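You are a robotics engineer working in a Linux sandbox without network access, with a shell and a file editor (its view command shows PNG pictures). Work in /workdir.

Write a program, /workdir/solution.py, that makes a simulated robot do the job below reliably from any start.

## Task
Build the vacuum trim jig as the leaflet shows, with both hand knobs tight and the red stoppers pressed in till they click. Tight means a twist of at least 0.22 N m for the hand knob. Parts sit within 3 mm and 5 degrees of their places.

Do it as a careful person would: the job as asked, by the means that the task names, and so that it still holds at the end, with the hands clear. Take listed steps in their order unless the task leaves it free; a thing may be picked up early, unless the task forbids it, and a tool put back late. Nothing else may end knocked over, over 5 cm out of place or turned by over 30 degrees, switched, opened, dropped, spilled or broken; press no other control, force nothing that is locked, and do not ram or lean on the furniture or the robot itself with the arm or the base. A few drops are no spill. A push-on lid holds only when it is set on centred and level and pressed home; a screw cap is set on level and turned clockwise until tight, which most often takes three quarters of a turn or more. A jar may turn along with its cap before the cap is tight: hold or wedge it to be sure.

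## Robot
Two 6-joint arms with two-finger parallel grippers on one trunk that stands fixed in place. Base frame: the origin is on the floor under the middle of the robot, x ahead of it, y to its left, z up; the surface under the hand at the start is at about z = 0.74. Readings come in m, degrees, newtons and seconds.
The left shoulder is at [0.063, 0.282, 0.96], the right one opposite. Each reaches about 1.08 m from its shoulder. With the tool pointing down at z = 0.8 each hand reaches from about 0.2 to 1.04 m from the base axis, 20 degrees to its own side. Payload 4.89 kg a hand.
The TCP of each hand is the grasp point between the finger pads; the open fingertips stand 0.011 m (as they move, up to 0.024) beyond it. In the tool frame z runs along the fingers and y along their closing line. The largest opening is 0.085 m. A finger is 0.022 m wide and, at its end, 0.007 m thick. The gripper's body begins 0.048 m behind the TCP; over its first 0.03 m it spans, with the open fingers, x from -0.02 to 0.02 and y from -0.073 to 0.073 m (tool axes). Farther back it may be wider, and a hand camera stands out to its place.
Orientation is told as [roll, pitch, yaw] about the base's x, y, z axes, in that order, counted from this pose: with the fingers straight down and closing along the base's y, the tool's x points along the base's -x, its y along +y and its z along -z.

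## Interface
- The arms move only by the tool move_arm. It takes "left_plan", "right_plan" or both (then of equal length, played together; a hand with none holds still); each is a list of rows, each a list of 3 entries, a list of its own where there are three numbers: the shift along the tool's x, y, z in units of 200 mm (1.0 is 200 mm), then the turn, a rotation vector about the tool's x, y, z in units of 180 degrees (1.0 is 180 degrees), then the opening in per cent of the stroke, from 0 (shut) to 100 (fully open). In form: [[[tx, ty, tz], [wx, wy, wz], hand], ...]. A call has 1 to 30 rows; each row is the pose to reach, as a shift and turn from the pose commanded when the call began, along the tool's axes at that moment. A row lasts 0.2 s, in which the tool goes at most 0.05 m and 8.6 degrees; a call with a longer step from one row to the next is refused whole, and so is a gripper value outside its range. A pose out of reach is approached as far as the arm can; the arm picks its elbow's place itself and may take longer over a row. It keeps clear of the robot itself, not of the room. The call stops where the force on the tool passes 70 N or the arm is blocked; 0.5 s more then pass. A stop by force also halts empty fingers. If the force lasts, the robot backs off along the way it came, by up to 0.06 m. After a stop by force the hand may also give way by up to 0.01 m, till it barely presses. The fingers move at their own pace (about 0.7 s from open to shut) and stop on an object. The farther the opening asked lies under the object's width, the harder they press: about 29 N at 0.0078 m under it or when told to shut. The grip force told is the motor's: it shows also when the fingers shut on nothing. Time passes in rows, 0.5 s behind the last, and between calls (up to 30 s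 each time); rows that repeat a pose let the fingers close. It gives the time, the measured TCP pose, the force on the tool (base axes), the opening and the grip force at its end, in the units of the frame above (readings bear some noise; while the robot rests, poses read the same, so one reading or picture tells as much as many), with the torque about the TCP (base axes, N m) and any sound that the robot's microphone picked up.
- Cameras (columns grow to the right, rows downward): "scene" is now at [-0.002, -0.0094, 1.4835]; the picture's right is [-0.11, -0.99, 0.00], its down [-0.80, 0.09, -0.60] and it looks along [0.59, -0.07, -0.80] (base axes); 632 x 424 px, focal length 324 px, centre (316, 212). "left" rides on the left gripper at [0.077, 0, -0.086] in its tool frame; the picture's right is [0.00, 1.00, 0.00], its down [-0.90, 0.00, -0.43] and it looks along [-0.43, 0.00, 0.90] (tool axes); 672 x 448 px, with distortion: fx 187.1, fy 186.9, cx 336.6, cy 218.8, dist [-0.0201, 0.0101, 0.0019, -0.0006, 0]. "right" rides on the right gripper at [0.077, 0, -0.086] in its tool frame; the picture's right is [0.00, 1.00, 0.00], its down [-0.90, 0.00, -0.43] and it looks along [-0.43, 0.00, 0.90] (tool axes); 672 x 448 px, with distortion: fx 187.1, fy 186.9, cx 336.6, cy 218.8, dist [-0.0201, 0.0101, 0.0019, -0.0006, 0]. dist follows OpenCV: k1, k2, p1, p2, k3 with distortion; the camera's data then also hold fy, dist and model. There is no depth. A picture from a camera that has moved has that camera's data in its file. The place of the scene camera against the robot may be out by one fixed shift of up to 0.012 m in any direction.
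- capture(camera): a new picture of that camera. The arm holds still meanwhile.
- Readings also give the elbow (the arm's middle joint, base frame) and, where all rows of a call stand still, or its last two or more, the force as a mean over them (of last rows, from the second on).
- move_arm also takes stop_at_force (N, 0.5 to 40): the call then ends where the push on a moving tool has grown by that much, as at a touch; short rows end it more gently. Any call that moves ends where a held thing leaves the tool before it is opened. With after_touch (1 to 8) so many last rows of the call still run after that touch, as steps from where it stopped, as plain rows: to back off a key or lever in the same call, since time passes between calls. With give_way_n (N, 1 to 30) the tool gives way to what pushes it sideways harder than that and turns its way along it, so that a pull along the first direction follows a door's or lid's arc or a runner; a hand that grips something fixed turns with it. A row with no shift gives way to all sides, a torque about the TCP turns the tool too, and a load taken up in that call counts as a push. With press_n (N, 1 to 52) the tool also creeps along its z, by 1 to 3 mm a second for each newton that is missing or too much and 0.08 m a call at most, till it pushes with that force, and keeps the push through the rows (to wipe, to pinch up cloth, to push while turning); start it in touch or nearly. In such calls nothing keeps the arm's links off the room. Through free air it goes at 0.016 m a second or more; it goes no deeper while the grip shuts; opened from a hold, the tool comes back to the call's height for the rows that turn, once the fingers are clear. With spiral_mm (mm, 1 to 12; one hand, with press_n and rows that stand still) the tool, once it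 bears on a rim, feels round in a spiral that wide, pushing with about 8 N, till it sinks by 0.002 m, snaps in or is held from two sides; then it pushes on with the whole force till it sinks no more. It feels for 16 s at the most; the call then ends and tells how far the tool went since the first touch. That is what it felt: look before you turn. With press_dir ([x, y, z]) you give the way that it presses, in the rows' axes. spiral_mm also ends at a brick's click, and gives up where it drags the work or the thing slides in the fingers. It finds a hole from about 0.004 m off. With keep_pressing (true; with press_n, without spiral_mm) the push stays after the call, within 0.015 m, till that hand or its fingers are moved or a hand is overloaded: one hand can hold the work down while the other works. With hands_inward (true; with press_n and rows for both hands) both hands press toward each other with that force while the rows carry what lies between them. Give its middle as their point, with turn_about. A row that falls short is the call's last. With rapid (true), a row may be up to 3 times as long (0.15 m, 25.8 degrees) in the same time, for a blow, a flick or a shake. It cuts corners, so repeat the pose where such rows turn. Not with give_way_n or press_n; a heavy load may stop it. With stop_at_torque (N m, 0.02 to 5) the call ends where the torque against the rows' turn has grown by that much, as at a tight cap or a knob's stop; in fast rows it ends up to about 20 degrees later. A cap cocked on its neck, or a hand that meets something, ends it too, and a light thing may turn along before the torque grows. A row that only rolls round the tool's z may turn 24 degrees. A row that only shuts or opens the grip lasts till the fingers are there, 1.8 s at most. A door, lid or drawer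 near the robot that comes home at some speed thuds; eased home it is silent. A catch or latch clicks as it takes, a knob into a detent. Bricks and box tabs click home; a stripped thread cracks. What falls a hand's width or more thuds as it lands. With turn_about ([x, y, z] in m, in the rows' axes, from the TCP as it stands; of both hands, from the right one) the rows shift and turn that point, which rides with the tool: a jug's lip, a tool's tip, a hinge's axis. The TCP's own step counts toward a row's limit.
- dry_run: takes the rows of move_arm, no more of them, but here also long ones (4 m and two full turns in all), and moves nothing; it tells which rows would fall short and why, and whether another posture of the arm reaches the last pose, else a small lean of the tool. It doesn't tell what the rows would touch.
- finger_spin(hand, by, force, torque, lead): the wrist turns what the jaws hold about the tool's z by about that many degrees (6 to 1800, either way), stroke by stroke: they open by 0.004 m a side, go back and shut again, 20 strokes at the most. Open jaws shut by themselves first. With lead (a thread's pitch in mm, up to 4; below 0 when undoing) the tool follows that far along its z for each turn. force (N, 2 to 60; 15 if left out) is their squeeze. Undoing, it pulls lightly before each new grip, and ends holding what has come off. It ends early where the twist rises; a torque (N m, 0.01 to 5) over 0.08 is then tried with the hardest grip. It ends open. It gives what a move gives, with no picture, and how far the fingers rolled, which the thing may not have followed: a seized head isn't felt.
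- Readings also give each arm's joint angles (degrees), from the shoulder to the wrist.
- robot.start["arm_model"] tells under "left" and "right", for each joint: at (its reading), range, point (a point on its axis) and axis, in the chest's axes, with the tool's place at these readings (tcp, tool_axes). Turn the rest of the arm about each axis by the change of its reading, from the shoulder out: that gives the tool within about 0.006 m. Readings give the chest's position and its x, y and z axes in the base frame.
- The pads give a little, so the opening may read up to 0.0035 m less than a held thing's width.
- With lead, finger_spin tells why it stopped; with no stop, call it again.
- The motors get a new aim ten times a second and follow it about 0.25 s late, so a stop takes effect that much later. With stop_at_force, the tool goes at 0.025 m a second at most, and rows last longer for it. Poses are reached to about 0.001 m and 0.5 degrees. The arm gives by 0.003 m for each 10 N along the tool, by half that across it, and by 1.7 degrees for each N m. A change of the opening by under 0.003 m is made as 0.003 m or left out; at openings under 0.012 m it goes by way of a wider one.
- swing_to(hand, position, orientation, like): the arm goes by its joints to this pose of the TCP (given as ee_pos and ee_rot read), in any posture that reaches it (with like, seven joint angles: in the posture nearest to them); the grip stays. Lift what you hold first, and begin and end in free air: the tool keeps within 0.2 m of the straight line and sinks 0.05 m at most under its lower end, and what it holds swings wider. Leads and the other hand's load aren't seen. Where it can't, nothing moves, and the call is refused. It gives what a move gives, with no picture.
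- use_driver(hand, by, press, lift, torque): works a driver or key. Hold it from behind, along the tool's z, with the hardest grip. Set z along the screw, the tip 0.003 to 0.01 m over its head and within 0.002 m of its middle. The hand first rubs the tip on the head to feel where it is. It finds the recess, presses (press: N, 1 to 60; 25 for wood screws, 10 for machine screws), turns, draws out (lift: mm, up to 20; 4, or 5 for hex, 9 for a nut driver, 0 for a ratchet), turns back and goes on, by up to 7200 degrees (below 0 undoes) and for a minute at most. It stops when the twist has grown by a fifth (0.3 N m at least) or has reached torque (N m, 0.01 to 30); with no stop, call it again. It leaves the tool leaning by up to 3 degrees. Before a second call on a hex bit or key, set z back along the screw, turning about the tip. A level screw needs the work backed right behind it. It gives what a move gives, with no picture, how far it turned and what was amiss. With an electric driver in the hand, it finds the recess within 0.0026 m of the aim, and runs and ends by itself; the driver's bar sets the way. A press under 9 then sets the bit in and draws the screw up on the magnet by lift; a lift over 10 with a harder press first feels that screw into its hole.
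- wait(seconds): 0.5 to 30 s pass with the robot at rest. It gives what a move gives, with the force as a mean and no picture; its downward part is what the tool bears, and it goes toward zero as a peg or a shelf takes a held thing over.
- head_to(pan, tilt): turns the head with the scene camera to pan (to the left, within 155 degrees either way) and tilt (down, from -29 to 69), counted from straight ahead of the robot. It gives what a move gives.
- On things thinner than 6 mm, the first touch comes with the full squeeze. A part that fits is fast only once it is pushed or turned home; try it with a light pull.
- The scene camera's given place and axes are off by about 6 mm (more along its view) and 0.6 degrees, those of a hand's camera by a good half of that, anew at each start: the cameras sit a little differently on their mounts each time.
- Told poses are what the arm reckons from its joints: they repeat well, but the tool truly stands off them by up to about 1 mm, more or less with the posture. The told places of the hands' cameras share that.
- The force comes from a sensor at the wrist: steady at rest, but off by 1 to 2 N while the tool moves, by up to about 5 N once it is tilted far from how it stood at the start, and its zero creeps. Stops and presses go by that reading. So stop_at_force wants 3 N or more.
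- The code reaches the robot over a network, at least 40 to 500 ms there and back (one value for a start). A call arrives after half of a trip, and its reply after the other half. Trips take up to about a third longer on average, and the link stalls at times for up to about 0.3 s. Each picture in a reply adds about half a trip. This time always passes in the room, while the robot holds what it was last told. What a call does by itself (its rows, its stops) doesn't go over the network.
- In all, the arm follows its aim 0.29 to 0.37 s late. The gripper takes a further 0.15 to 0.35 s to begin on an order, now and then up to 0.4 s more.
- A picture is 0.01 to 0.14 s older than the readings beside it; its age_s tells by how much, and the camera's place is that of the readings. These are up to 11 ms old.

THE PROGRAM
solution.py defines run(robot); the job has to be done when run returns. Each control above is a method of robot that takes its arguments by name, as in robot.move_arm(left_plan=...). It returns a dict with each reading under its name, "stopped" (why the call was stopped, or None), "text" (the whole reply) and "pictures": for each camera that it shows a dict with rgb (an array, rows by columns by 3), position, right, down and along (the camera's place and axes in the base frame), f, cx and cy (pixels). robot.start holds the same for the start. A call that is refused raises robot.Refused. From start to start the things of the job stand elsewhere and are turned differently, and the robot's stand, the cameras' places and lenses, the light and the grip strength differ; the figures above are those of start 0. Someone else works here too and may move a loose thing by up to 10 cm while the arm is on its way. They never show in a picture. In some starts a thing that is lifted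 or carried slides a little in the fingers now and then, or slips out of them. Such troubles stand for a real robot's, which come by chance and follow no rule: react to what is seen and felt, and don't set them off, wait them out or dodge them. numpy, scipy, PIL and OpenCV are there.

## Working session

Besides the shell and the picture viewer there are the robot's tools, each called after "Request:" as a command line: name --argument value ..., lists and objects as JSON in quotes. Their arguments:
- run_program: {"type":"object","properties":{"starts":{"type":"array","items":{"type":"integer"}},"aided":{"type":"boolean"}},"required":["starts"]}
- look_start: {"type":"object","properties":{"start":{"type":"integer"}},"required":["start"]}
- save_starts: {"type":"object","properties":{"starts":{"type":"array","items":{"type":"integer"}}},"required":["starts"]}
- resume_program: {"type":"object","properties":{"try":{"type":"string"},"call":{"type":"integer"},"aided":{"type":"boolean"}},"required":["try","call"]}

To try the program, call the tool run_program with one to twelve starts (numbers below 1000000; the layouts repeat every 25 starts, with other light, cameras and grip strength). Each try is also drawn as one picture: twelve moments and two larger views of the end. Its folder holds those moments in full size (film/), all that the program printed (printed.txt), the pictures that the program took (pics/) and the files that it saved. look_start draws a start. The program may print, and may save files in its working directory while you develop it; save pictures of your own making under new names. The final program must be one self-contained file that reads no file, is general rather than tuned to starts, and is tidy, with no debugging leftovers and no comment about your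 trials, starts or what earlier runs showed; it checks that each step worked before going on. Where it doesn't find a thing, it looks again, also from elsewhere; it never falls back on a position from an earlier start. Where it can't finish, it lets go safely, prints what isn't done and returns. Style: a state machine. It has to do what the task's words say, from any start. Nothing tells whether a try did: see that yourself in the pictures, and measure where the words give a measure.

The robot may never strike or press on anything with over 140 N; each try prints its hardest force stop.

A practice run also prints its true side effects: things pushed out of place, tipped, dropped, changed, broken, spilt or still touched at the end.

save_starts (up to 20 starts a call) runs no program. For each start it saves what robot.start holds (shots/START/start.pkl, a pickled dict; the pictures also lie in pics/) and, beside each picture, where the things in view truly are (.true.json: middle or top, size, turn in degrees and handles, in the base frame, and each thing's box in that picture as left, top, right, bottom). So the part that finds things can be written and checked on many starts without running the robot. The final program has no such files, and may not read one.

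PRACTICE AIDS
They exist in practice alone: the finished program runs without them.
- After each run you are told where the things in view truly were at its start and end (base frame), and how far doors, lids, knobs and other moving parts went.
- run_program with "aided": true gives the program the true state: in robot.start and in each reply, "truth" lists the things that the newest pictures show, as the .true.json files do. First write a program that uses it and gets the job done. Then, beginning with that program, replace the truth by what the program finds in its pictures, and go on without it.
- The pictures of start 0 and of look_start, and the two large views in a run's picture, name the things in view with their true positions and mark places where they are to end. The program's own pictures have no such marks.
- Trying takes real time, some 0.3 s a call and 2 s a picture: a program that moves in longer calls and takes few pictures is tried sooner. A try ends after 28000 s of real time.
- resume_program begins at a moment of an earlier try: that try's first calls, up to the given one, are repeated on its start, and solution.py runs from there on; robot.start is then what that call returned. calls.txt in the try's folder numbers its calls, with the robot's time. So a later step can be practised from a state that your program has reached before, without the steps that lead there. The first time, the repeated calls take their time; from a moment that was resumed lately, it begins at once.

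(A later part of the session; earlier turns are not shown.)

```bash
cd /workdir; ls; ls src tools; wc -l src/*.py; ls runs | tail -8
```

```text
__pycache__
pics
runs
shots
solution.py
src
start0
tools
view
src:
a_kin.py
b_shape.py
c_parts.py
d_hand.py
e_view.py
f_find.py
g_small.py
gg_fallen.py
h_plan.py
i_arm.py
j_job.py
k_job.py
x1.py
x2.py
x3.py
x4.py
x5.py
x6.py
x7.py
x8.py
xlib.py
xrig.py
y_dev.py

tools:
build.sh
cal0.py
calall.py
col0.py
col1.py
crops0.py
data.py
dim_base.py
dim_parts.py
dims.py
drops.py
ed.py
geo.py
handpic.py
leaf.py
lg.sh
lib.py
lint.py
mont.py
odd.py
ortho0.py
pk.py
see.py
survey.py
t_bad.py
t_base.py
t_big.py
t_big2.py
t_cal.py
t_fall.py
t_fetch.py
t_fplan.py
t_nov.py
t_one.py
t_plan.py
t_seat.py
t_small.py
t_small2.py
t_small3.py
t_why.py
   152 src/a_kin.py
   222 src/b_shape.py
   161 src/c_parts.py
    45 src/d_hand.py
   369 src/e_view.py
   130 src/f_find.py
   249 src/g_small.py
   105 src/gg_fallen.py
   326 src/h_plan.py
   179 src/i_arm.py
   208 src/j_job.py
   539 src/k_job.py
    33 src/x1.py
    86 src/x2.py
    30 src/x3.py
    20 src/x4.py
    20 src/x5.py
    14 src/x6.py
    34 src/x7.py
    27 src/x8.py
    29 src/xlib.py
    39 src/xrig.py
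    59 src/y_dev.py
  3076 total
038_start0
038_start14
038_start21
038_start3
039_start0
039_start14
039_start21
039_start3
```

```bash
cd /workdir; cat src/j_job.py src/k_job.py
```

```text
# ---------------------------------------------------------------- the leaflet

class Step:
    """A step of the leaflet: a kind of part and its seats on the base (x, y, z in mm, and yaw).

    The part meets its guides when it is entry mm over its seat, and may be let go up to drop mm over it.
    It meets them at the points that lie span from its middle, and its hosts are the parts that guide it.
    """

    def __init__(self, kind, seats, entry, drop=0, span=(0, 0), hosts=()):
        self.kind, self.entry, self.drop, self.hosts = kind, entry * MM, drop * MM, hosts
        self.seats = [flat_pose(x * MM, y * MM, z * MM, yaw) for x, y, z, yaw in seats]
        self.guides = np.outer((-MM, MM), (*span, 0))


def pair(x, y, z):
    return [(-x, y, z, 0), (x, y, z, 0)]


LEAFLET = [Step('ball', pair(153, -66, 11), 14, 9), Step('bushing', pair(153, 66, 9.5), 15.5, 6),
           Step('long wall', [(0, 52, 17, 180), (0, -52, 17, 0)], 8, 2, (130, 0)),
           Step('hose wall', [(115, 0, 25, 0)], 55, 0, (0, 48), ['long wall']),
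           Step('baffle', [(0, 0, 25, 0)], 55, 0, (0, 48), ['long wall']),
           Step('plain wall', [(-115, 0, 25, 0)], 55, 0, (0, 48), ['long wall']),
           Step('gasket', [(0, 0, 80, 0)], 33, 13, (80, 0)), Step('nest', [(0, 0, 84, 0)], 29, 0, (80, 0)),
           Step('ring', pair(80, 0, 96), 17, 12), Step('knob', pair(80, 0, 106), 7),
           Step('dowel', pair(28, 0, 100), 12, 3, hosts=['nest']), Step('stopper', pair(62, -32, 87), 9, 3, hosts=['nest']),
           Step('crown', [(0, 0, 112, 0)], 22, 0, (28, 0), ['dowel'])]
PITCH, TIGHT = 0.00125, 0.31    # the studs' thread, and the twist in N m that a knob is given


# ---------------------------------------------------------------- what is where

IN_HAND = spread((0.002, 0.0003, 0.002), (0.7, 5, 0.5))
IN_SEAT = spread((0.001, 0.001, 0.0003), (0.2, 0.2, 0.5))
SEEN_ANEW = spread((0.005, 0.005, 0.0005), (0.06, 0.06, 2))
IN_SIGHT, FAINT = 0.42, 0.24    # the least share of its edges that a close view shows of a thing, and of a small dull one


class Bench:
    """The jig as far as it is built, and all else that lies on the bench."""

    def __init__(self, base, scene):
        self.base, self.built, self.loose = base, [base], []
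        self.open_seats = [(step, seat) for step in LEAFLET for seat in step.seats]
        self.seats = {}         # for each built part: its pose on the base as the leaflet has it
        self.last = {}          # for each kind: how the part lay that was lost last
        self.hints = []         # spots that want a close look
        self.cramped = set()    # parts that no grasp was found for
        self.set_frame(scene)

    def set_frame(self, scene):
        """The bench's frame lies under the base, with its front towards the robot."""
        self.frame = self.base.pose @ flat_pose(0, 0, 0, 180 * (self.base.pose[0, 1] < 0))
        self.fixtures = [find_leaflet(scene, self.frame)]

    def things(self, but=None):
        return [thing for thing in self.built + self.fixtures + self.loose if thing is not but]

    def obstacles(self, but=None):
        """What the hands keep clear of; the backdrop gives way as far as a part lies within it, or needs more room."""
        depth = max([apply(inverse(self.frame), thing.corners)[:, 1].max() for thing in self.loose if thing is but], default=0)
        depth = np.clip(depth - 0.2, 0, 0.07) + 0.03 * (but in self.cramped)
        return self.things(but) + [Thing('backdrop', self.frame @ pose((0, depth, 0)))]

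    def step_for(self, part):
        return next((step for step, _ in self.open_seats if step.kind == part.kind), None)

    def foreseen(self, part):
        """The parts that are to be built in before a part's turn comes, as they will stand then."""
        earlier = takewhile(lambda entry: entry[0].kind != part.kind, self.open_seats)
        return [Thing(step.kind, self.base.pose @ seat) for step, seat in earlier]

    def region(self, half, front, back):
        return Region(self.frame, (-half, half), (front, back))

    def round_about(self, point, half):
        """The part of the bench's working area that lies round a point."""
        x, y, _ = apply(inverse(self.frame), point)
        return Region(self.frame, np.clip((x - half, x + half), -0.54, 0.54), np.clip((y - half, y + half), -0.285, 0.235))

    def missing(self):
        wanted = Counter(['rack'] + [step.kind for step, _ in self.open_seats])
        return list((wanted - Counter(thing.kind for thing in self.loose)).elements())

    def lose(self, part):
        """Takes a part to lie at an unknown place near the one where it was last."""
        note('LOST', part.kind)  #D
        self.loose.remove(part)
        self.last[part.kind] = part.pose
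        self.hints.append(part.middle)

    def recognise(self, views, region, close):
        """Drops the things that have left a region, and adds the missing ones that lie there."""
        self.regain_jig(views, region)
        for thing in [thing for thing in self.loose if region.holds(thing.middle)]:
            if has_gone(views, thing, self.things(thing)):
                self.lose(thing)
        before = len(self.loose)  #D
        wanted = views, self.missing(), self.things(), region.widened(0.06)
        large = find_fallen(*wanted, self.last) if close else find_large(*wanted)
        if len(self.fixtures) == 1:
            self.fixtures += [Thing('rest', shifted(thing.pose, -0.014 * UP)) for thing in large if thing.kind == 'gasket']
        self.loose += large
        self.loose += find_small(views, [kind for kind in self.missing() if kind in SMALL], self.things(), region)
        for t in self.loose[before:]: note('found', t.kind, apply(inverse(self.frame), t.middle) * 1e3, 'tilt %.0f' % angle_between(t.pose[:3, 2], UP))  #D
        self.hints = self.hints if self.missing() else []
        note('missing', self.missing())  #D
        keep('survey', views, self.things())  #D

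    def move_jig(self, T):
        """Takes the base to stand at a new pose, with all that is built on it."""
        change = flat_pose(*T[:2, 3], TABLE, yaw_of(T)) @ inverse(self.base.pose)
        for thing in self.built:
            thing.pose = change @ thing.pose

    def regain_jig(self, views, region):
        """Finds the jig anew, by its topmost flat part, if the views show that it has been moved."""
        top = [thing for thing in self.built if thing.kind in ('base', 'gasket', 'nest')][-1]
        probe = Thing(top.kind, top.pose)
        if has_gone(views, probe, self.things(top)):
            foot = top.pose[2, 3] - TABLE
            level = foot + {'base': 0.025, 'gasket': 0.004, 'nest': 0.012}[top.kind]
            found = [thing for rating, thing in find_flat(views, [top.kind], pose(foot * UP), level, region.widened(0.15), 2, [])
                     if rating.borne_out and gap(thing.pose, top.pose)[1] < 90]
            probe = found[0] if found else top
            note('JIG MOVED', gap(probe.pose, top.pose))  #D
        self.move_jig(probe.pose @ inverse(top.pose) @ self.base.pose)

    def jig_in(self, view):
        """The length of the jig's edges that a view should show, and the share of them that it does show."""
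        ratings = [Rating([view], thing, self.things(thing)) for thing in self.built if thing.kind not in SMALL]
        length = sum(rating.length for rating in ratings)
        return length, sum(rating.length * rating.edges for rating in ratings) / max(length, 1)

    def sight_jig(self, view):
        """Follows the jig; gives the base's pose as this view shows it, which takes in the arm's own error here."""
        group, before = [Thing(thing.kind, thing.pose) for thing in self.built], self.base.pose
        refine([view], group, SEEN_ANEW, WIDE, self.fixtures + self.loose)
        self.move_jig(group[0].pose)
        length, share = self.jig_in(view)
        D = inverse(before) @ group[0].pose; note('base seen', D[:3, 3] * 1e3, np.degrees(rotvec(D[:3, :3])), 'length %.0f edges %.2f' % (length, share))  #D
        if length > 100 and share < 0.35:
            self.move_jig(before)
            raise Upset('the jig is not where it was')
        return group[0].pose

    def sight_seat(self, view, step, seat):
        """The pose that a part is to take, going by the base and by the parts that guide it."""
        seen = self.sight_jig(view)
        jig = flat_pose(*seen[:3, 3], yaw_of(seen))
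        goal = flat_pose(*apply(seen, seat[:3, 3]), yaw_of(seen @ seat))
        planned, actual = [], []
        for host in self.built:
            if host.kind in step.hosts:
                meant = jig @ self.seats[host]
                found = Thing(host.kind, seen @ inverse(self.base.pose) @ host.pose)
                refine([view], [found], IN_SEAT, NEAR, self.things(host), found.pose[:3, :3])
                guide = np.clip(apply(inverse(meant), goal[:3, 3] + step.entry * UP),
                                host.shape.corners.min(0), host.shape.corners.max(0))
                planned.append(apply(meant, guide)[:2])
                actual.append(apply(found.pose, guide)[:2])
                note('  host', host.kind, (actual[-1] - planned[-1]) @ jig[:2, :2] * 1e3, 'edges %.2f' % Rating([view], found, self.things(host)).edges)  #D
        if planned:
            lines = [complex(*(points[-1] - points[0])) for points in (actual, planned)]
            goal = twisted(goal, np.r_[np.mean(actual, 0) - np.mean(planned, 0), 0, 0, 0,
                                       np.angle(lines[0] * lines[1].conjugate())], goal[:3, 3])
        return goal

    def build_in(self, part, seat, meant):
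        self.loose.remove(part)
        self.built.append(part)
        self.seats[part] = meant
        self.open_seats = [entry for entry in self.open_seats if entry[1] is not seat]


def set_on(kind, T, goal):
    """The pose at a goal that a part at a pose takes with the least turn."""
    if kind in ROUND + ('knob',):
        if kind in TWO_ENDED and T[2, 2] < 0:
            goal = goal @ pose(2 * SHAPES[kind].middle, turn('x', 180))
        return pose(goal[:3, 3], aligning(T[:3, 2], goal[:3, 2]) @ T[:3, :3])
    return min(symmetric(kind, goal), key=lambda S: gap(S, T)[1])


def held_pose(view, part, others):
    """The pose of a part between the pads: as it was, unless the view clearly shows that it has slid or swung."""
    small = part.kind in SMALL
    view, clear = (view.discounting(others), 0.6) if small else (view, IN_SIGHT)
    axes, swing = view.tool[:3, :3], min(0.006 / part.shape.radius, 0.2)

    def attempt(slide, reaches):
        x, z, pitch = slide
        trial = Thing(part.kind, twisted(part.pose, np.r_[axes @ (x, 0, z), pitch * axes[:, 1]], apply(view.tool, (0, 0, 0.012))))
        refine([view], [trial], IN_HAND, reaches, others, axes)
        distance, angle = gap(trial.pose, part.pose)
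        return Rating([view], trial, others).edges - 5 * distance - angle / 400, trial.pose

    worth, T = attempt((0, 0, 0), NEAR)
    note('held %.2f' % worth)  #D
    if worth > clear:
        return T
    slides = product((-0.01, -0.005, 0, 0.005, 0.01), (-0.004, 0, 0.004, 0.009), np.arange(-3, 4) * swing)
    best, T = max((attempt(slide, (5, 3, 1.8, 1.4)) for slide in slides), key=lambda entry: entry[0])
    note('SLID? %.2f -> %.2f' % (worth, best), gap(T, part.pose))  #D
    return T if best > max(clear, worth + 0.12) else part.pose


# ---------------------------------------------------------------- the job

PATIENCE = 20    # setbacks in a row after which the job is given up
TRIAL_OFFSETS = [np.zeros(2)] * 2 + [reach * np.array([np.cos(a), np.sin(a)]) for reach in (0.0006, 0.0012)
                                     for a in np.radians((0, 180, 90, 270, 45, 225, 135, 315))]


class Job:
    """The state machine: each state is a method that returns the next one, or None at the end."""

    def __init__(self, robot):
        self.robot, self.arms = robot, [Arm(robot, hand) for hand in HANDS]
        self.scene = self.bench = self.arm = self.failure = None
        self.step = self.part = self.transfer = self.seat = self.drop = self.goal = self.shelf = None
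        self.grip = self.stroke_start = self.idle_torque = None
        self.views, self.unclicked, self.within_reach, self.snags = [], [], set(), Counter()
        self.setbacks = self.doubts = self.knocks = self.scans = self.trials = self.strokes = 0

    def run(self, state):
        while state:
            for arm in self.arms:
                arm.headroom = self.headroom(state)
            checkpoint(self, state)  #D
            try:
                state = state()
            except (Upset, self.robot.Refused) as upset:
                note('UPSET', upset)  #D
                state = self.recover if self.setback(str(upset)) < 2 * PATIENCE else None
        if self.failure:
            undone = self.bench.open_seats if self.bench else [(step, None) for step in LEAFLET]
            print(f'Not done ({self.failure}):', ', '.join(step.kind for step, _ in undone))

    def setback(self, why, weight=1):
        self.setbacks += weight
        note('SETBACK', self.setbacks, why)  #D
        if self.setbacks > PATIENCE:
            self.failure = self.failure or why
        return self.setbacks

    # ---- moving and looking

    def headroom(self, state):
        """How high the hands keep over known things: a part that is lost, or that they ran into, may lie on top."""
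        missing = set(self.bench.missing()) if self.scans and state in (self.search, self.survey) else set()
        return max(0.085 * bool(missing - set(SMALL)), 0.04 * bool(missing), 0.03 * min(self.knocks, 2))

    def obstacles(self, but=None):
        return self.bench.obstacles(but) if self.bench else []

    def take_over(self, arm):
        """Makes an arm the working one; the other goes out of its way."""
        if self.arm not in (None, arm):
            self.go(self.arm.home)
        self.arm = arm

    def go(self, goal):
        self.arm.travel(goal, self.obstacles(self.arm.load))

    def look_at(self, point, height, slant, arms=None, **wishes):
        """A new view of a point by a hand camera, in a list that is empty if there is no place for one."""
        ways = [(*arm.viewpoint(point, height, slant, self.obstacles(), **wishes), arm) for arm in arms or self.arms]
        _, tool, arm = min(ways, key=lambda way: way[0] + 1.2 * (way[2] is not self.arm))
        if tool is None:
            return []
        self.take_over(arm)
        self.go(tool)
        return [arm.look()]

    def look_round(self, point, count, height):
        views = []
        for _ in range(count):
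            views += self.look_at(point, point[2] + height, 20, earlier=views)
        return views

    def scan(self, arm):
        """Views of all of the bench that is nearest to an arm, from other places at each scan."""
        views, aside = [], 0.065 * (self.scans % 2)
        for k, x in enumerate(np.arange(-0.39 - aside, 0.46, 0.13)):
< truncated lines 289-479 >
...elf.widest_opening(part.pose @ way.grasp, way.grasps.width)
        self.go(backed_off(part.pose @ way.grasp, 0.045))
        view, before = arm.look().discounting(others), part.pose
        refine([view], [part], NUDGED, NEAR, others)
        rating = Rating([view], part, others)
        note('fetch', part.kind, 'moved %.1f %.1f' % (gap(before, part.pose)[0] * 1e3, gap(before, part.pose)[1]), 'edges %.2f colour %.2f len %.0f' % (rating.edges, rating.colour, rating.length))  #D
        keep('fetch', [view], self.bench.things())  #D
        if rating.length > 10 and rating.edges < (FAINT if part.kind in SMALL else IN_SIGHT) - 0.05 * self.doubts:
            self.doubts += 1
            self.setback(f'the {part.kind} is not where it was')
            self.bench.lose(part)
            return self.choose
        tool = part.pose @ way.grasp
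        if not arm.feel([backed_off(tool, 0.03), tool], SLOW, 6):
            arm.play([0])
            note('gripped %.1f for %.1f' % (arm.width * 1e3, way.grasps.width * 1e3), arm.reading[arm.hand + '_grip_force'])  #D
            if max(way.grasps.width - way.grasps.leeway, 0.004) < arm.width < way.grasps.width + 0.0025:
                self.grip = arm.width
                arm.load, arm.hold = part, pose((inverse(arm.tool) @ tool)[:3, 3] * (1, 0, 1)) @ inverse(way.grasp)
                self.shelf = way.end if self.seat is None else None
                return self.set_aside if self.seat is None else self.carry
        arm.shunned.append(tool)
        self.snags[part] += 1
        self.setback(f'the fingers did not get hold of the {part.kind}')
        self.let_go()
        self.bench.hints.append(part.middle)
        return self.choose

    def check_hold(self, view):
        """Measures how the part sits between the fingers."""
        arm, part, others = self.arm, self.part, self.bench.things(self.part)
        if arm.width < self.grip - 0.004:
            raise Upset(f'the {part.kind} has left the fingers')
        part.pose = held_pose(view, part, others)
        note('hold', (inverse(view.tool) @ part.pose - arm.hold)[:3, 3] * 1e3, np.degrees(rotvec((inverse(view.tool) @ part.pose)[:3, :3] @ arm.hold[:3, :3].T)))  #D
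        arm.hold = inverse(view.tool) @ part.pose
        keep('hold', [view], self.bench.things())  #D

    def let_go(self):
        arm = self.arm
        opening = self.widest_opening(arm.tool, round(arm.width + 0.001, 3))
        arm.load = None
        arm.play([opening, *paced([arm.aim, backed_off(arm.aim, 0.045)], GENTLE)], rapid=True)

    def set_aside(self):
        """Puts the part down on the bench: where the plan says, or else wherever the present hold allows."""
        arm, part, obstacles = self.arm, self.part, self.obstacles(self.part)
        self.setback(f'the {part.kind} had to be put down too often')
        if self.shelf is None:
            self.shelf = way_down(arm, self.transfer.grasps, self.transfer.start, obstacles, self.bench.region(0.42, -0.225, 0.2))
        self.go(shifted(self.shelf, 0.025 * UP) @ inverse(arm.hold))
        self.check_hold(arm.look())
        tool = self.shelf @ inverse(arm.hold)
        if not arm.kinematics.reaches(tool) or hand_room(arm, *hand_hull(arm.width, arm.width), tool[None], obstacles)[0] < -0.001:
            tool = shifted(arm.aim, -0.025 * UP)
        arm.feel([shifted(tool, 0.012 * UP), shifted(tool, -0.001 * UP)], (0.003, 3), 4)
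        note('aside', part.kind, 'foot %.1f' % ((part.corners[:, 2].min() - TABLE) * 1e3), arm.force)  #D
        self.let_go()
        part.pose = shifted(part.pose, (top_of(obstacles, part.middle[None])[0] - part.corners[:, 2].min()) * UP)
        self.shelf = None
        if part.kind not in SMALL:
            self.bench.hints.append(part.middle)
        return self.choose

    # ---- states: fitting a part

    def tool_for(self, goal, height):
        """The tool's pose that holds the part at a height over a goal."""
        return shifted(set_on(self.part.kind, self.part.pose, goal), height * UP) @ inverse(self.arm.hold)

    def height_over(self, goal):
        """How far the highest point of the part's foot stands over its seat."""
        corners = self.part.corners
        foot = corners[(corners - self.part.middle) @ self.part.pose[:3, 2] * np.sign(self.part.pose[2, 2])
                       < -self.part.shape.middle[2] + 0.001]
        return foot[:, 2].max() - goal[2, 3]

    def carry(self):
        self.go(shifted(self.transfer.end, (self.step.entry - self.drop + 0.012) * UP) @ inverse(self.arm.hold))
        return self.aim

    def aim(self):
        """Brings the part right over its seat; after tries that failed, a little to one side after another."""
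        arm, part, step, bench = self.arm, self.part, self.step, self.bench
        view = arm.look()
        self.check_hold(view)
        if bench.jig_in(view)[0] < 60:
            arm.move(shifted(arm.aim, bench.frame[:3, :3] @ (0, -0.08, 0.01)))
            view = arm.look()
        self.goal = bench.sight_seat(view, step, self.seat)
        offset = TRIAL_OFFSETS[self.trials % len(TRIAL_OFFSETS)] * (2 if part.kind == 'knob' else 1)
        tool = self.tool_for(shifted(self.goal, self.goal[:3, :2] @ offset), step.entry + 0.002)
        low = self.tool_for(self.goal, min(self.drop + 0.004, step.entry - 0.003))
        if not arm.kinematics.reaches(low) or hand_room(arm, *hand_hull(arm.width, arm.width), low[None], self.obstacles(part))[0] < -0.001:
            note('BAD HOLD')  #D
            return self.set_aside
        if gap(arm.aim, tool)[0] > 0.02 or gap(arm.aim, tool)[1] > 4:
            arm.move(shifted(tool, 0.012 * UP))
        if part.kind in SMALL and not self.trials and arm.feel([tool], (0.003, 2), 4):
            note('HANGS LOW %.1f' % ((arm.tool[2, 3] - tool[2, 3]) * 1e3))  #D
            arm.hold = inverse(arm.tool) @ shifted(part.pose, (step.entry - self.height_over(self.goal)) * UP)
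            part.pose = arm.tool @ arm.hold
            return self.withdraw
        arm.settle(tool, step.guides + (part.pose[2, 2] < 0) * 2 * part.shape.middle)
        return self.thread if part.kind == 'knob' else self.insert

    def insert(self):
        arm, part, step, goal = self.arm, self.part, self.step, self.goal
        rep = lambda tag: note(tag, 'part off', (inverse(goal) @ part.pose)[:3, 3] * 1e3, np.degrees(rotvec((inverse(goal) @ part.pose)[:3, :3])), 'F', arm.force, 'T', arm.torque)  #D
        rep('over')  #D
        arm.lower(self.height_over(goal) - max(step.entry - 0.004, self.drop), CREEP, 4)
        rep('entered')  #D
        if self.height_over(goal) < step.entry - 0.001:
            arm.lower(self.height_over(goal) - self.drop, (0.003, 1), 8)
            rep('home')  #D
            self.check_hold(arm.look())
            note('height %.1f' % (self.height_over(goal) * 1e3))  #D
            if self.height_over(goal) < step.entry - 0.002:
                return self.draw_near if part.kind == 'nest' else self.release
        return self.withdraw

    def withdraw(self):
        note('RETRY', self.part.kind)  #D
        way = self.goal[2, 3] + self.step.entry + 0.008 - self.part.corners[:, 2].min()
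        self.arm.move(shifted(self.arm.aim, way * UP), SLOW)
        self.trials += 1
        if self.trials > 2 * len(TRIAL_OFFSETS):
            self.failure = f'the {self.part.kind} does not go in'
        return self.set_aside if self.failure or self.trials % 7 == 0 else self.aim

    def draw_near(self):
        """Slides the jig by its nest, a little, if a hand could not stand upright over one of the studs."""
        bench = self.bench
        tools = [pose(apply(bench.base.pose, seat[:3, 3] + 0.055 * UP), FINGERS_DOWN)
                 for step, seat in bench.open_seats if step.kind == 'knob']
        others = [thing for thing in self.obstacles(self.part) if thing not in bench.built]
        shift = shift_into_reach(bench.base, bench.frame[:3, 3], np.array(tools), self.arms, others)
        note('shift', shift * 1e3)  #D
        if shift.any():
            before = self.arm.tool
            self.arm.feel([shifted(self.arm.aim, shift)], (0.003, 1), 30)
            bench.move_jig(self.arm.tool @ inverse(before) @ bench.base.pose)
        return self.release

    def stroke(self, degrees, pace, **options):
        """Turns the hand about the stud, clockwise, and follows the thread down."""
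        shares = np.linspace(0, 1, int(np.ceil(abs(degrees) / pace)) + 1)[1:]
        return self.arm.play([shifted(turned_about(self.arm.aim, self.goal[:3, 3], -share * degrees),
                                      -share * degrees / 360 * PITCH * UP) for share in shares], **options)

    def thread(self):
        """Sets the knob on its stud and gives it half a turn; a light pull tells whether the thread has taken."""
        arm = self.arm
        free, self.idle_torque = arm.force[2], arm.torque[2]
        arm.lower(0.007, CREEP, 4)
        note('touch', (inverse(self.goal) @ self.part.pose)[:3, 3] * 1e3)  #D
        grip = shifted(self.goal, (self.step.entry - 0.0007) * UP) @ self.transfer.grasp
        self.stroke_start, self.strokes = shifted(arm.aim, (grip[2, 3] - arm.aim[2, 3]) * UP), 1
        self.stroke(180, 8, press_n=4, press_dir=(-arm.aim[2, :3]).tolist())
        down = arm.aim
        arm.move(shifted(down, 0.005 * UP), CREEP)
        note('pull %.1f' % (arm.force[2] - free))  #D
        if arm.force[2] - free < -3:
            arm.play([shifted(down, 0.001 * UP)])
            return self.tighten
        arm.move(shifted(arm.aim, 0.006 * UP))
        self.stroke(-180, 15, rapid=True)
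        self.trials += 1
        return self.withdraw

    def tighten(self):
        """A half turn from a new grip; once the twist rises, small steps till the knob is tight."""
        arm, part = self.arm, self.part
        start = shifted(self.stroke_start, -min(self.strokes * PITCH / 2, 0.006) * UP)

        def turned():
            return (yaw_of(start) - yaw_of(arm.aim) + 45) % 360 - 45

        arm.load = None
        back = [turned_about(arm.aim, self.goal[:3, 3], share * turned()) for share in np.arange(1, 10) / 10]
        arm.play([KNOB_SWING, *back, start, start, 0], rapid=True)
        if abs(arm.width - self.transfer.grasps.width) > 0.004:
            raise Upset('the knob has left its stud')
        self.strokes += 1
        twists = [0]
        if self.stroke(180 - turned(), 15, stop_at_torque=0.16, rapid=True):
            while turned() < 174 and max(twists) < TIGHT and len(twists) < 30:
                self.stroke(6, 6)
                twists.append(arm.torque[2] - self.idle_torque)
                if len(twists) > 4 and max(twists[:-3]) > max(0.26, max(twists[-3:]) - 0.005):
                    twists.append(TIGHT)
        note('stroke', self.strokes, 'turned %.0f' % turned(), np.array(twists), 'twist %.2f' % (arm.torque[2] - self.idle_torque), arm.force, 'w %.1f' % (arm.width * 1e3))  #D
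        part.pose = set_on('knob', arm.tool @ arm.hold, self.goal)
        if max(twists) >= TIGHT:
            return self.release
        if self.strokes > 18:
            raise Upset('the knob does not get tight')
        return self.tighten

    def release(self):
        self.let_go()
        return self.verify

    def verify(self):
        """Checks that the part sits in its seat; if not, it counts as loose again. A knob has shown it by its twist."""
        bench, part, others = self.bench, self.part, self.bench.things(self.part)
        small, views = part.kind in SMALL, []
        for second in (False, True):
            for view in self.look_round(part.middle, 1, 0.07) if second else [self.arm.look()]:
                seen = bench.sight_jig(view)
                views.append(view.discounting(others) if small else view)
                meant = set_on(part.kind, part.pose, seen @ self.seat)
                free, level = Thing(part.kind, meant), Thing(part.kind, meant)
                refine(views[-1:], [free], spread(0.002, 1.5), NEAR, others)
                refine(views[-1:], [level], IN_SEAT, NEAR, others)
                rating = Rating(views[-1:], free, others)
                note('SEATED', part.kind, (free.pose - meant)[:3, 3] @ seen[:3, :3] * 1e3, np.degrees(rotvec(free.pose[:3, :3] @ meant[:3, :3].T)), 'level', (level.pose - meant)[:3, 3] @ seen[:3, :3] * 1e3, 'edges %.2f colour %.2f' % (rating.edges, rating.colour))  #D
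                keep('seated', [view], others + [free])  #D
                in_place = rating.edges > (FAINT if small else IN_SIGHT) and max(np.divide(gap(free.pose, meant), (0.0027, 4))) < 1
                if in_place or part.kind == 'knob':
                    part.pose = bench.base.pose @ inverse(seen) @ (level.pose if rating.edges > IN_SIGHT else meant)
                    bench.build_in(part, self.seat, inverse(seen) @ meant)
                    self.setbacks = self.doubts = self.knocks = self.trials = 0
                    self.unclicked += [part] * (part.kind == 'stopper')
                    return self.choose
        self.setback(f'the {part.kind} does not sit in its seat')
        refine(views, [part], FREE, WIDE, others)
        if Rating(views, part, others).edges < IN_SIGHT:
            self.bench.lose(part)
        return self.choose

    def press(self):
        """Pushes a stopper home with the shut fingertips till it is heard to click."""
        arm, stopper = self.arm, self.unclicked[0]
        tool = press_pose(arm, stopper, self.obstacles(stopper))
        arm.opening = 0
        self.go(shifted(tool, 0.01 * UP))
        arm.feel([shifted(tool, -0.016 * UP)], (0.002, 1), min(32 + 4 * self.setbacks, 40))
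        note('press height %.1f' % ((arm.tool[2, 3] - tool[2, 3]) * 1e3), arm.force, 'tilt %.0f' % angle_between(tool[:3, 2], -UP))  #D
        if any(sound in arm.reading['text'].partition('heard')[2] for sound in ('snap', 'click')):
            self.unclicked.remove(stopper)
            self.setbacks = 0
        else:
            self.setback('a stopper does not click', 4)
        arm.move(shifted(tool, 0.03 * UP))
        return self.choose

    # ---- states: troubles, and the end

    def recover(self):
        """After a knock, a slip or a surprise: the hand draws back, and that place is looked at anew."""
        arm = self.arm
        if arm is None:
            return self.finish if self.failure else self.find_base
        if arm.load and arm.width < self.grip - 0.004:
            self.bench.lose(arm.load)
            arm.load = None
        elif self.scans:
            self.bench.hints.append(arm.tool[:3, 3])
            self.knocks += bool(arm.reading['stopped'])
        if not arm.load:
            arm.opening = min(arm.width + 0.006, STROKE)
        arm.move(backed_off(arm.aim, 0.04), SLOW)
        self.shelf = None
        return self.set_aside if arm.load else self.choose if self.scans or self.failure else self.find_base

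    def finish(self):
        if self.arm:
            self.go(self.arm.home)
```

```bash
cd /workdir; sed -n 70,285p src/k_job.py
```

```text
    def look_round(self, point, count, height):
        views = []
        for _ in range(count):
            views += self.look_at(point, point[2] + height, 20, earlier=views)
        return views

    def scan(self, arm):
        """Views of all of the bench that is nearest to an arm, from other places at each scan."""
        views, aside = [], 0.065 * (self.scans % 2)
        for k, x in enumerate(np.arange(-0.39 - aside, 0.46, 0.13)):
            for y in (-0.2, -0.04, 0.13)[::(-1) ** k]:
                point = apply(self.bench.frame, (x, y - aside / 2, 0))
                if arm is min(self.arms, key=lambda arm: np.linalg.norm((point - arm.kinematics.shoulder)[:2])):
                    views += self.look_at(point, TABLE + 0.15, 6, [arm])
        return views

    # ---- states: getting to know the bench

    def find_base(self):
        for arm in self.arms:
            self.take_over(arm)
        self.go(self.arm.home)
        self.arm = None
        zone = Region(pose(TABLE * UP), (0.25, 1.15), (-0.85, 0.85))
        for head in (None, (0, 50), (25, 45), (-25, 45)):
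            if head:
                self.robot.head_to(pan=head[0], tilt=head[1])
            self.scene = View(self.robot.capture(camera='scene')['pictures']['scene'], Camera())
            self.scene.camera.balance([self.scene], zone.points(0.02).reshape(-1, 3))
            guesses = find_flat([self.scene], ['base'], np.eye(4), 0.025, zone, 3, [])
            if guesses and guesses[0][0].borne_out:
                self.bench = Bench(guesses[0][1], self.scene)
                return self.calibrate_cameras
        self.failure = 'the base was not found'
        return self.finish

    def calibrate_cameras(self):
        """Finds the base exactly, and by it the places of the hands' cameras; each then scans its side."""
        bench, base = self.bench, self.bench.base
        self.arms = [arm for arm in self.arms if np.linalg.norm((base.middle - arm.kinematics.shoulder)[:2]) < 0.97]
        self.views, rough = [], base.pose
        for arm in self.arms:
            self.take_over(arm)
            views = []
            for x, spin in ((0, 0), (0.1, 120), (0, 60), (0, -60), (-0.1, -120)):
                views += self.look_at(apply(bench.frame, (x, -0.03, 0)), TABLE + 0.16, 6, [arm], spins=[spin])
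            arm.camera.balance(views, bench.region(0.45, -0.26, 0.2).points(0.02).reshape(-1, 3))
            guesses = find_flat(views[:1], ['base'], np.eye(4), 0.025, bench.region(0.28, -0.2, 0.2), 2, [])
            if not guesses:
                raise Upset('a hand camera does not show the base')
            calibrate(views, [guesses[0][1]], (20, 15, 11, 8, 6, 4, 3, 2, 1.4, 1.4))
            turns = [Thing('base', guesses[0][1].pose @ flat_pose(0, 0, 0, yaw)) for yaw in (0, 180)]
            base.pose = max(turns, key=lambda thing: Rating(views, thing).evidence).pose
            note('mount', (inverse(CAMERA_MOUNT) @ arm.camera.mount)[:3, 3] * 1e3, 'base', base.pose[:3, 3] * 1e3, yaw_of(base.pose), Rating(views, base).edges)  #D
            if Rating(views, base).edges < IN_SIGHT:
                arm.camera = Camera()
                raise Upset('a hand camera could not be calibrated')
            if arm is self.arms[0]:
                alike = min((thing.pose for thing in turns), key=lambda T: gap(T, rough)[1])
                self.scene.tool = alike @ inverse(rough) @ self.scene.tool
                bench.set_frame(self.scene)
            self.views += views + self.scan(arm)
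        return self.survey

    def survey(self):
        """Finds the parts in a scan of the bench; where some are missing, notes the spots that want a closer look."""
        views = self.views or [view for arm in self.arms for view in self.scan(arm)]
        self.views, self.scans = [], self.scans + 1
        bench, region = self.bench, self.bench.round_about(self.bench.base.middle, 1)
        bench.recognise(views, region, close=False)
        if bench.missing():
            fresh = [view.discounting(bench.things()) for view in views]
            bench.hints = loose_spots(fresh, bench.things(), region, len(bench.missing()) + 3 * self.scans)
        return self.choose

    def search(self):
        """Looks closely round a spot where something may have changed."""
        spot = self.bench.hints.pop(0)
        spot = np.r_[spot[:2], top_of(self.bench.built, spot[None])[0] + 0.015]
        note('search', apply(inverse(self.bench.frame), spot) * 1e3)  #D
        views = self.look_round(spot, 3, 0.08)
        if views:
            self.bench.recognise(views, self.bench.round_about(spot, 0.14), close=True)
        return self.choose

    # ---- states: taking a part

    def choose(self):
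        if self.failure or not self.bench.open_seats:
            return self.finish
        if self.bench.hints:
            return self.search
        if self.unclicked:
            return self.press
        kind = self.bench.open_seats[0][0].kind
        mine = [thing for thing in self.bench.loose if self.shut_in(thing)] or [t for t in self.bench.loose if t.kind == kind]
        if not mine:
            self.setback(f'no {kind} was found', 3)
            return self.survey
        self.part = min(mine, key=lambda thing: self.snags[thing] + gap(thing.pose, self.bench.base.pose)[0])
        self.step = self.bench.step_for(self.part)
        return self.inspect if self.part.kind in SMALL else self.plan

    def shut_in(self, part):
        """Whether the jig will have grown to keep the hands from a part when its turn comes: it is then moved early."""
        bench = self.bench
        if part in self.within_reach or not bench.step_for(part) or not bench.foreseen(part):
            return False
        fixed = [thing for thing in self.obstacles(part) if thing not in bench.loose]
        costs = (Stop(face_grasps(part.kind), symmetric(part.kind, part.pose), 0, self.arms, fixed + more).cost.min()
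                 for more in (bench.foreseen(part), []))
        if self.snags[part] < 2 and (then := next(costs)) > 5 and then > next(costs) + 4:
            return True
        self.within_reach.add(part)
        return False

    def inspect(self):
        """Close looks at a small part, for what it is and just how it lies."""
        bench, part, others = self.bench, self.part, self.bench.things(self.part)
        upright = part.pose[2, 2] > 0.999
        views = [view.discounting(others) for view in self.look_round(part.middle, 2 if upright else 3, 0.06)]
        if not views:
            return self.plan
        guesses = [settled(views, Thing(part.kind, part.pose.copy()), others)]
        if not upright or guesses[0].rating.edges < 0.6:
            guesses += identify(views, part.middle, sorted({step.kind for step, _ in bench.open_seats} & set(SMALL)), others)
        best = max(guesses, key=lambda guess: guess.worth * (1 if guess.thing.kind == part.kind else 0.7))
        note('inspect', part.kind, 'moved %.1f %.1f' % (np.linalg.norm(part.middle - best.thing.middle) * 1e3, angle_between(part.pose[:3, 2], best.thing.pose[:3, 2])), 'tilt %.0f' % angle_between(best.thing.pose[:3, 2], UP), ' '.join('%s %.0f/%.2f' % (g.thing.kind, g.worth, g.rating.edges) for g in guesses))  #D
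        keep('inspect', views, others + [best.thing])  #D
        if best.worth > 12 and best.thing.kind == part.kind:
            part.pose = best.thing.pose
            return self.plan
        self.setback(f'the {part.kind} is not where it was')
        for thing in [part] + [t for t in bench.loose if t.kind == best.thing.kind != part.kind and best.worth > 12]:
            self.bench.lose(thing)
        return self.choose

    def plan(self):
        """Picks the arm, the grasp and the seat; or a place to put the part down, where one grasp won't do."""
        bench, part, step, obstacles = self.bench, self.part, self.step, self.obstacles(self.part)
        screwed = part.kind == 'knob'
        drops = np.arange({'gasket': 0.004, 'long wall': 0.002}.get(part.kind, 0), step.drop + 1e-4, 0.003)
        ends = [(seat, drop, T) for mine, seat in bench.open_seats if mine is step for drop in drops
                for T in symmetric(part.kind, shifted(bench.base.pose @ seat, drop * UP), screwed) if T[2, 2] > 0]
        source = Stop(face_grasps(part.kind), symmetric(part.kind, part.pose), 0, self.arms, obstacles)
        early, obstacles = bench.foreseen(part), obstacles + bench.foreseen(part)
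        target = Stop(face_grasps(part.kind), np.array([end[2] for end in ends]), [150 * end[1] for end in ends],
                      self.arms, obstacles, screwed)
        self.transfer = Transfer(source, target)
        self.seat, self.drop, _ = ends[self.transfer.choice]
        cost, region = np.inf if early else self.transfer.cost, bench.region(0.42, -0.225, 0.2)
        if cost > 7 and np.isfinite(source.cost.min() + target.cost.min()):
            leg, whole = relay_transfer(part.kind, source, target, self.arms, obstacles, region)
            if whole < cost:
                self.transfer, self.seat, cost = leg, None, whole
        if cost > 14 and part.kind in SMALL and np.isfinite(target.cost.min()) and source.cost.min() > 4:
            leg = pinch_transfer(part, self.arms, self.obstacles(part), region)
            if leg and leg.cost + 10 < cost:
                self.transfer, self.seat, cost = leg, None, leg.cost
        way = self.transfer
        note('plan', part.kind, way.arm.hand, 'cost %.1f' % cost, 'tilts %.0f %.0f' % tuple(angle_between((T @ way.grasp)[:3, 2], -UP) for T in (way.start, way.end)), 'w', way.grasps.width, 'seat', 'ASIDE %.0f' % angle_between(way.end[:3, 2], UP) if self.seat is None else self.seat[:3, 3] * 1e3, 'drop', self.drop)  #D
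        if np.isfinite(cost):
            part.pose = way.start
            return self.fetch
        self.snags[part] += 1
        if part in bench.cramped:
            return self.drag
        bench.cramped.add(part)
        return self.choose

    def drag(self):
        """Draws a part that the fingers can't get round into the open, with the shut fingertips on its top."""
        bench, part = self.bench, self.part
        self.setback(f'the hand finds no way to take the {part.kind}', 2)
        movable = [thing for thing in bench.loose if thing.kind != 'rack']
        way = drag_transfer(part, self.arms, self.obstacles(part), movable, bench.region(0.45, -0.225, 0.2))
        if way and np.isfinite(way.cost):
            arm, shift = way.arm, (way.end - way.start)[:3, 3]
            note('DRAG', part.kind, arm.hand, shift * 1e3, 'cost %.1f' % way.cost)  #D
            self.take_over(arm)
            arm.opening = 0
            self.go(shifted(way.start @ way.grasp, 0.012 * UP))
            if arm.lower(0.03, (0.002, 1), 4):
                rows = paced([arm.aim, shifted(arm.aim, shift)], (0.01, 1))
                arm.play(rows, press_n=7, press_dir=(-arm.aim[2, :3]).tolist())
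                part.pose = way.end
            arm.move(shifted(arm.aim, 0.045 * UP))
        bench.lose(part)
        return self.choose

    def widest_opening(self, tool, width):
        """The widest opening round a part that keeps the fingers clear of its neighbours."""
        for space in np.arange(WIDEST_GAP, LEAST_GAP, -0.001):
            if hand_room(self.arm, *hand_hull(width, width + 2 * space), tool[None], self.obstacles(self.part))[0] > 0.002:
                return width + 2 * space
        return width + 2 * LEAST_GAP

    def fetch(self):
        part, way, arm, others = self.part, self.transfer, self.transfer.arm, self.bench.things(self.part)
        self.take_over(arm)
        arm.opening = self.widest_opening(part.pose @ way.grasp, way.grasps.width)
        self.go(backed_off(part.pose @ way.grasp, 0.045))
        view, before = arm.look().discounting(others), part.pose
        refine([view], [part], NUDGED, NEAR, others)
        rating = Rating([view], part, others)
        note('fetch', part.kind, 'moved %.1f %.1f' % (gap(before, part.pose)[0] * 1e3, gap(before, part.pose)[1]), 'edges %.2f colour %.2f len %.0f' % (rating.edges, rating.colour, rating.length))  #D
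        keep('fetch', [view], self.bench.things())  #D
        if rating.length > 10 and rating.edges < (FAINT if part.kind in SMALL else IN_SIGHT) - 0.05 * self.doubts:
            self.doubts += 1
            self.setback(f'the {part.kind} is not where it was')
            self.bench.lose(part)
            return self.choose
        tool = part.pose @ way.grasp
        if not arm.feel([backed_off(tool, 0.03), tool], SLOW, 6):
            arm.play([0])
```

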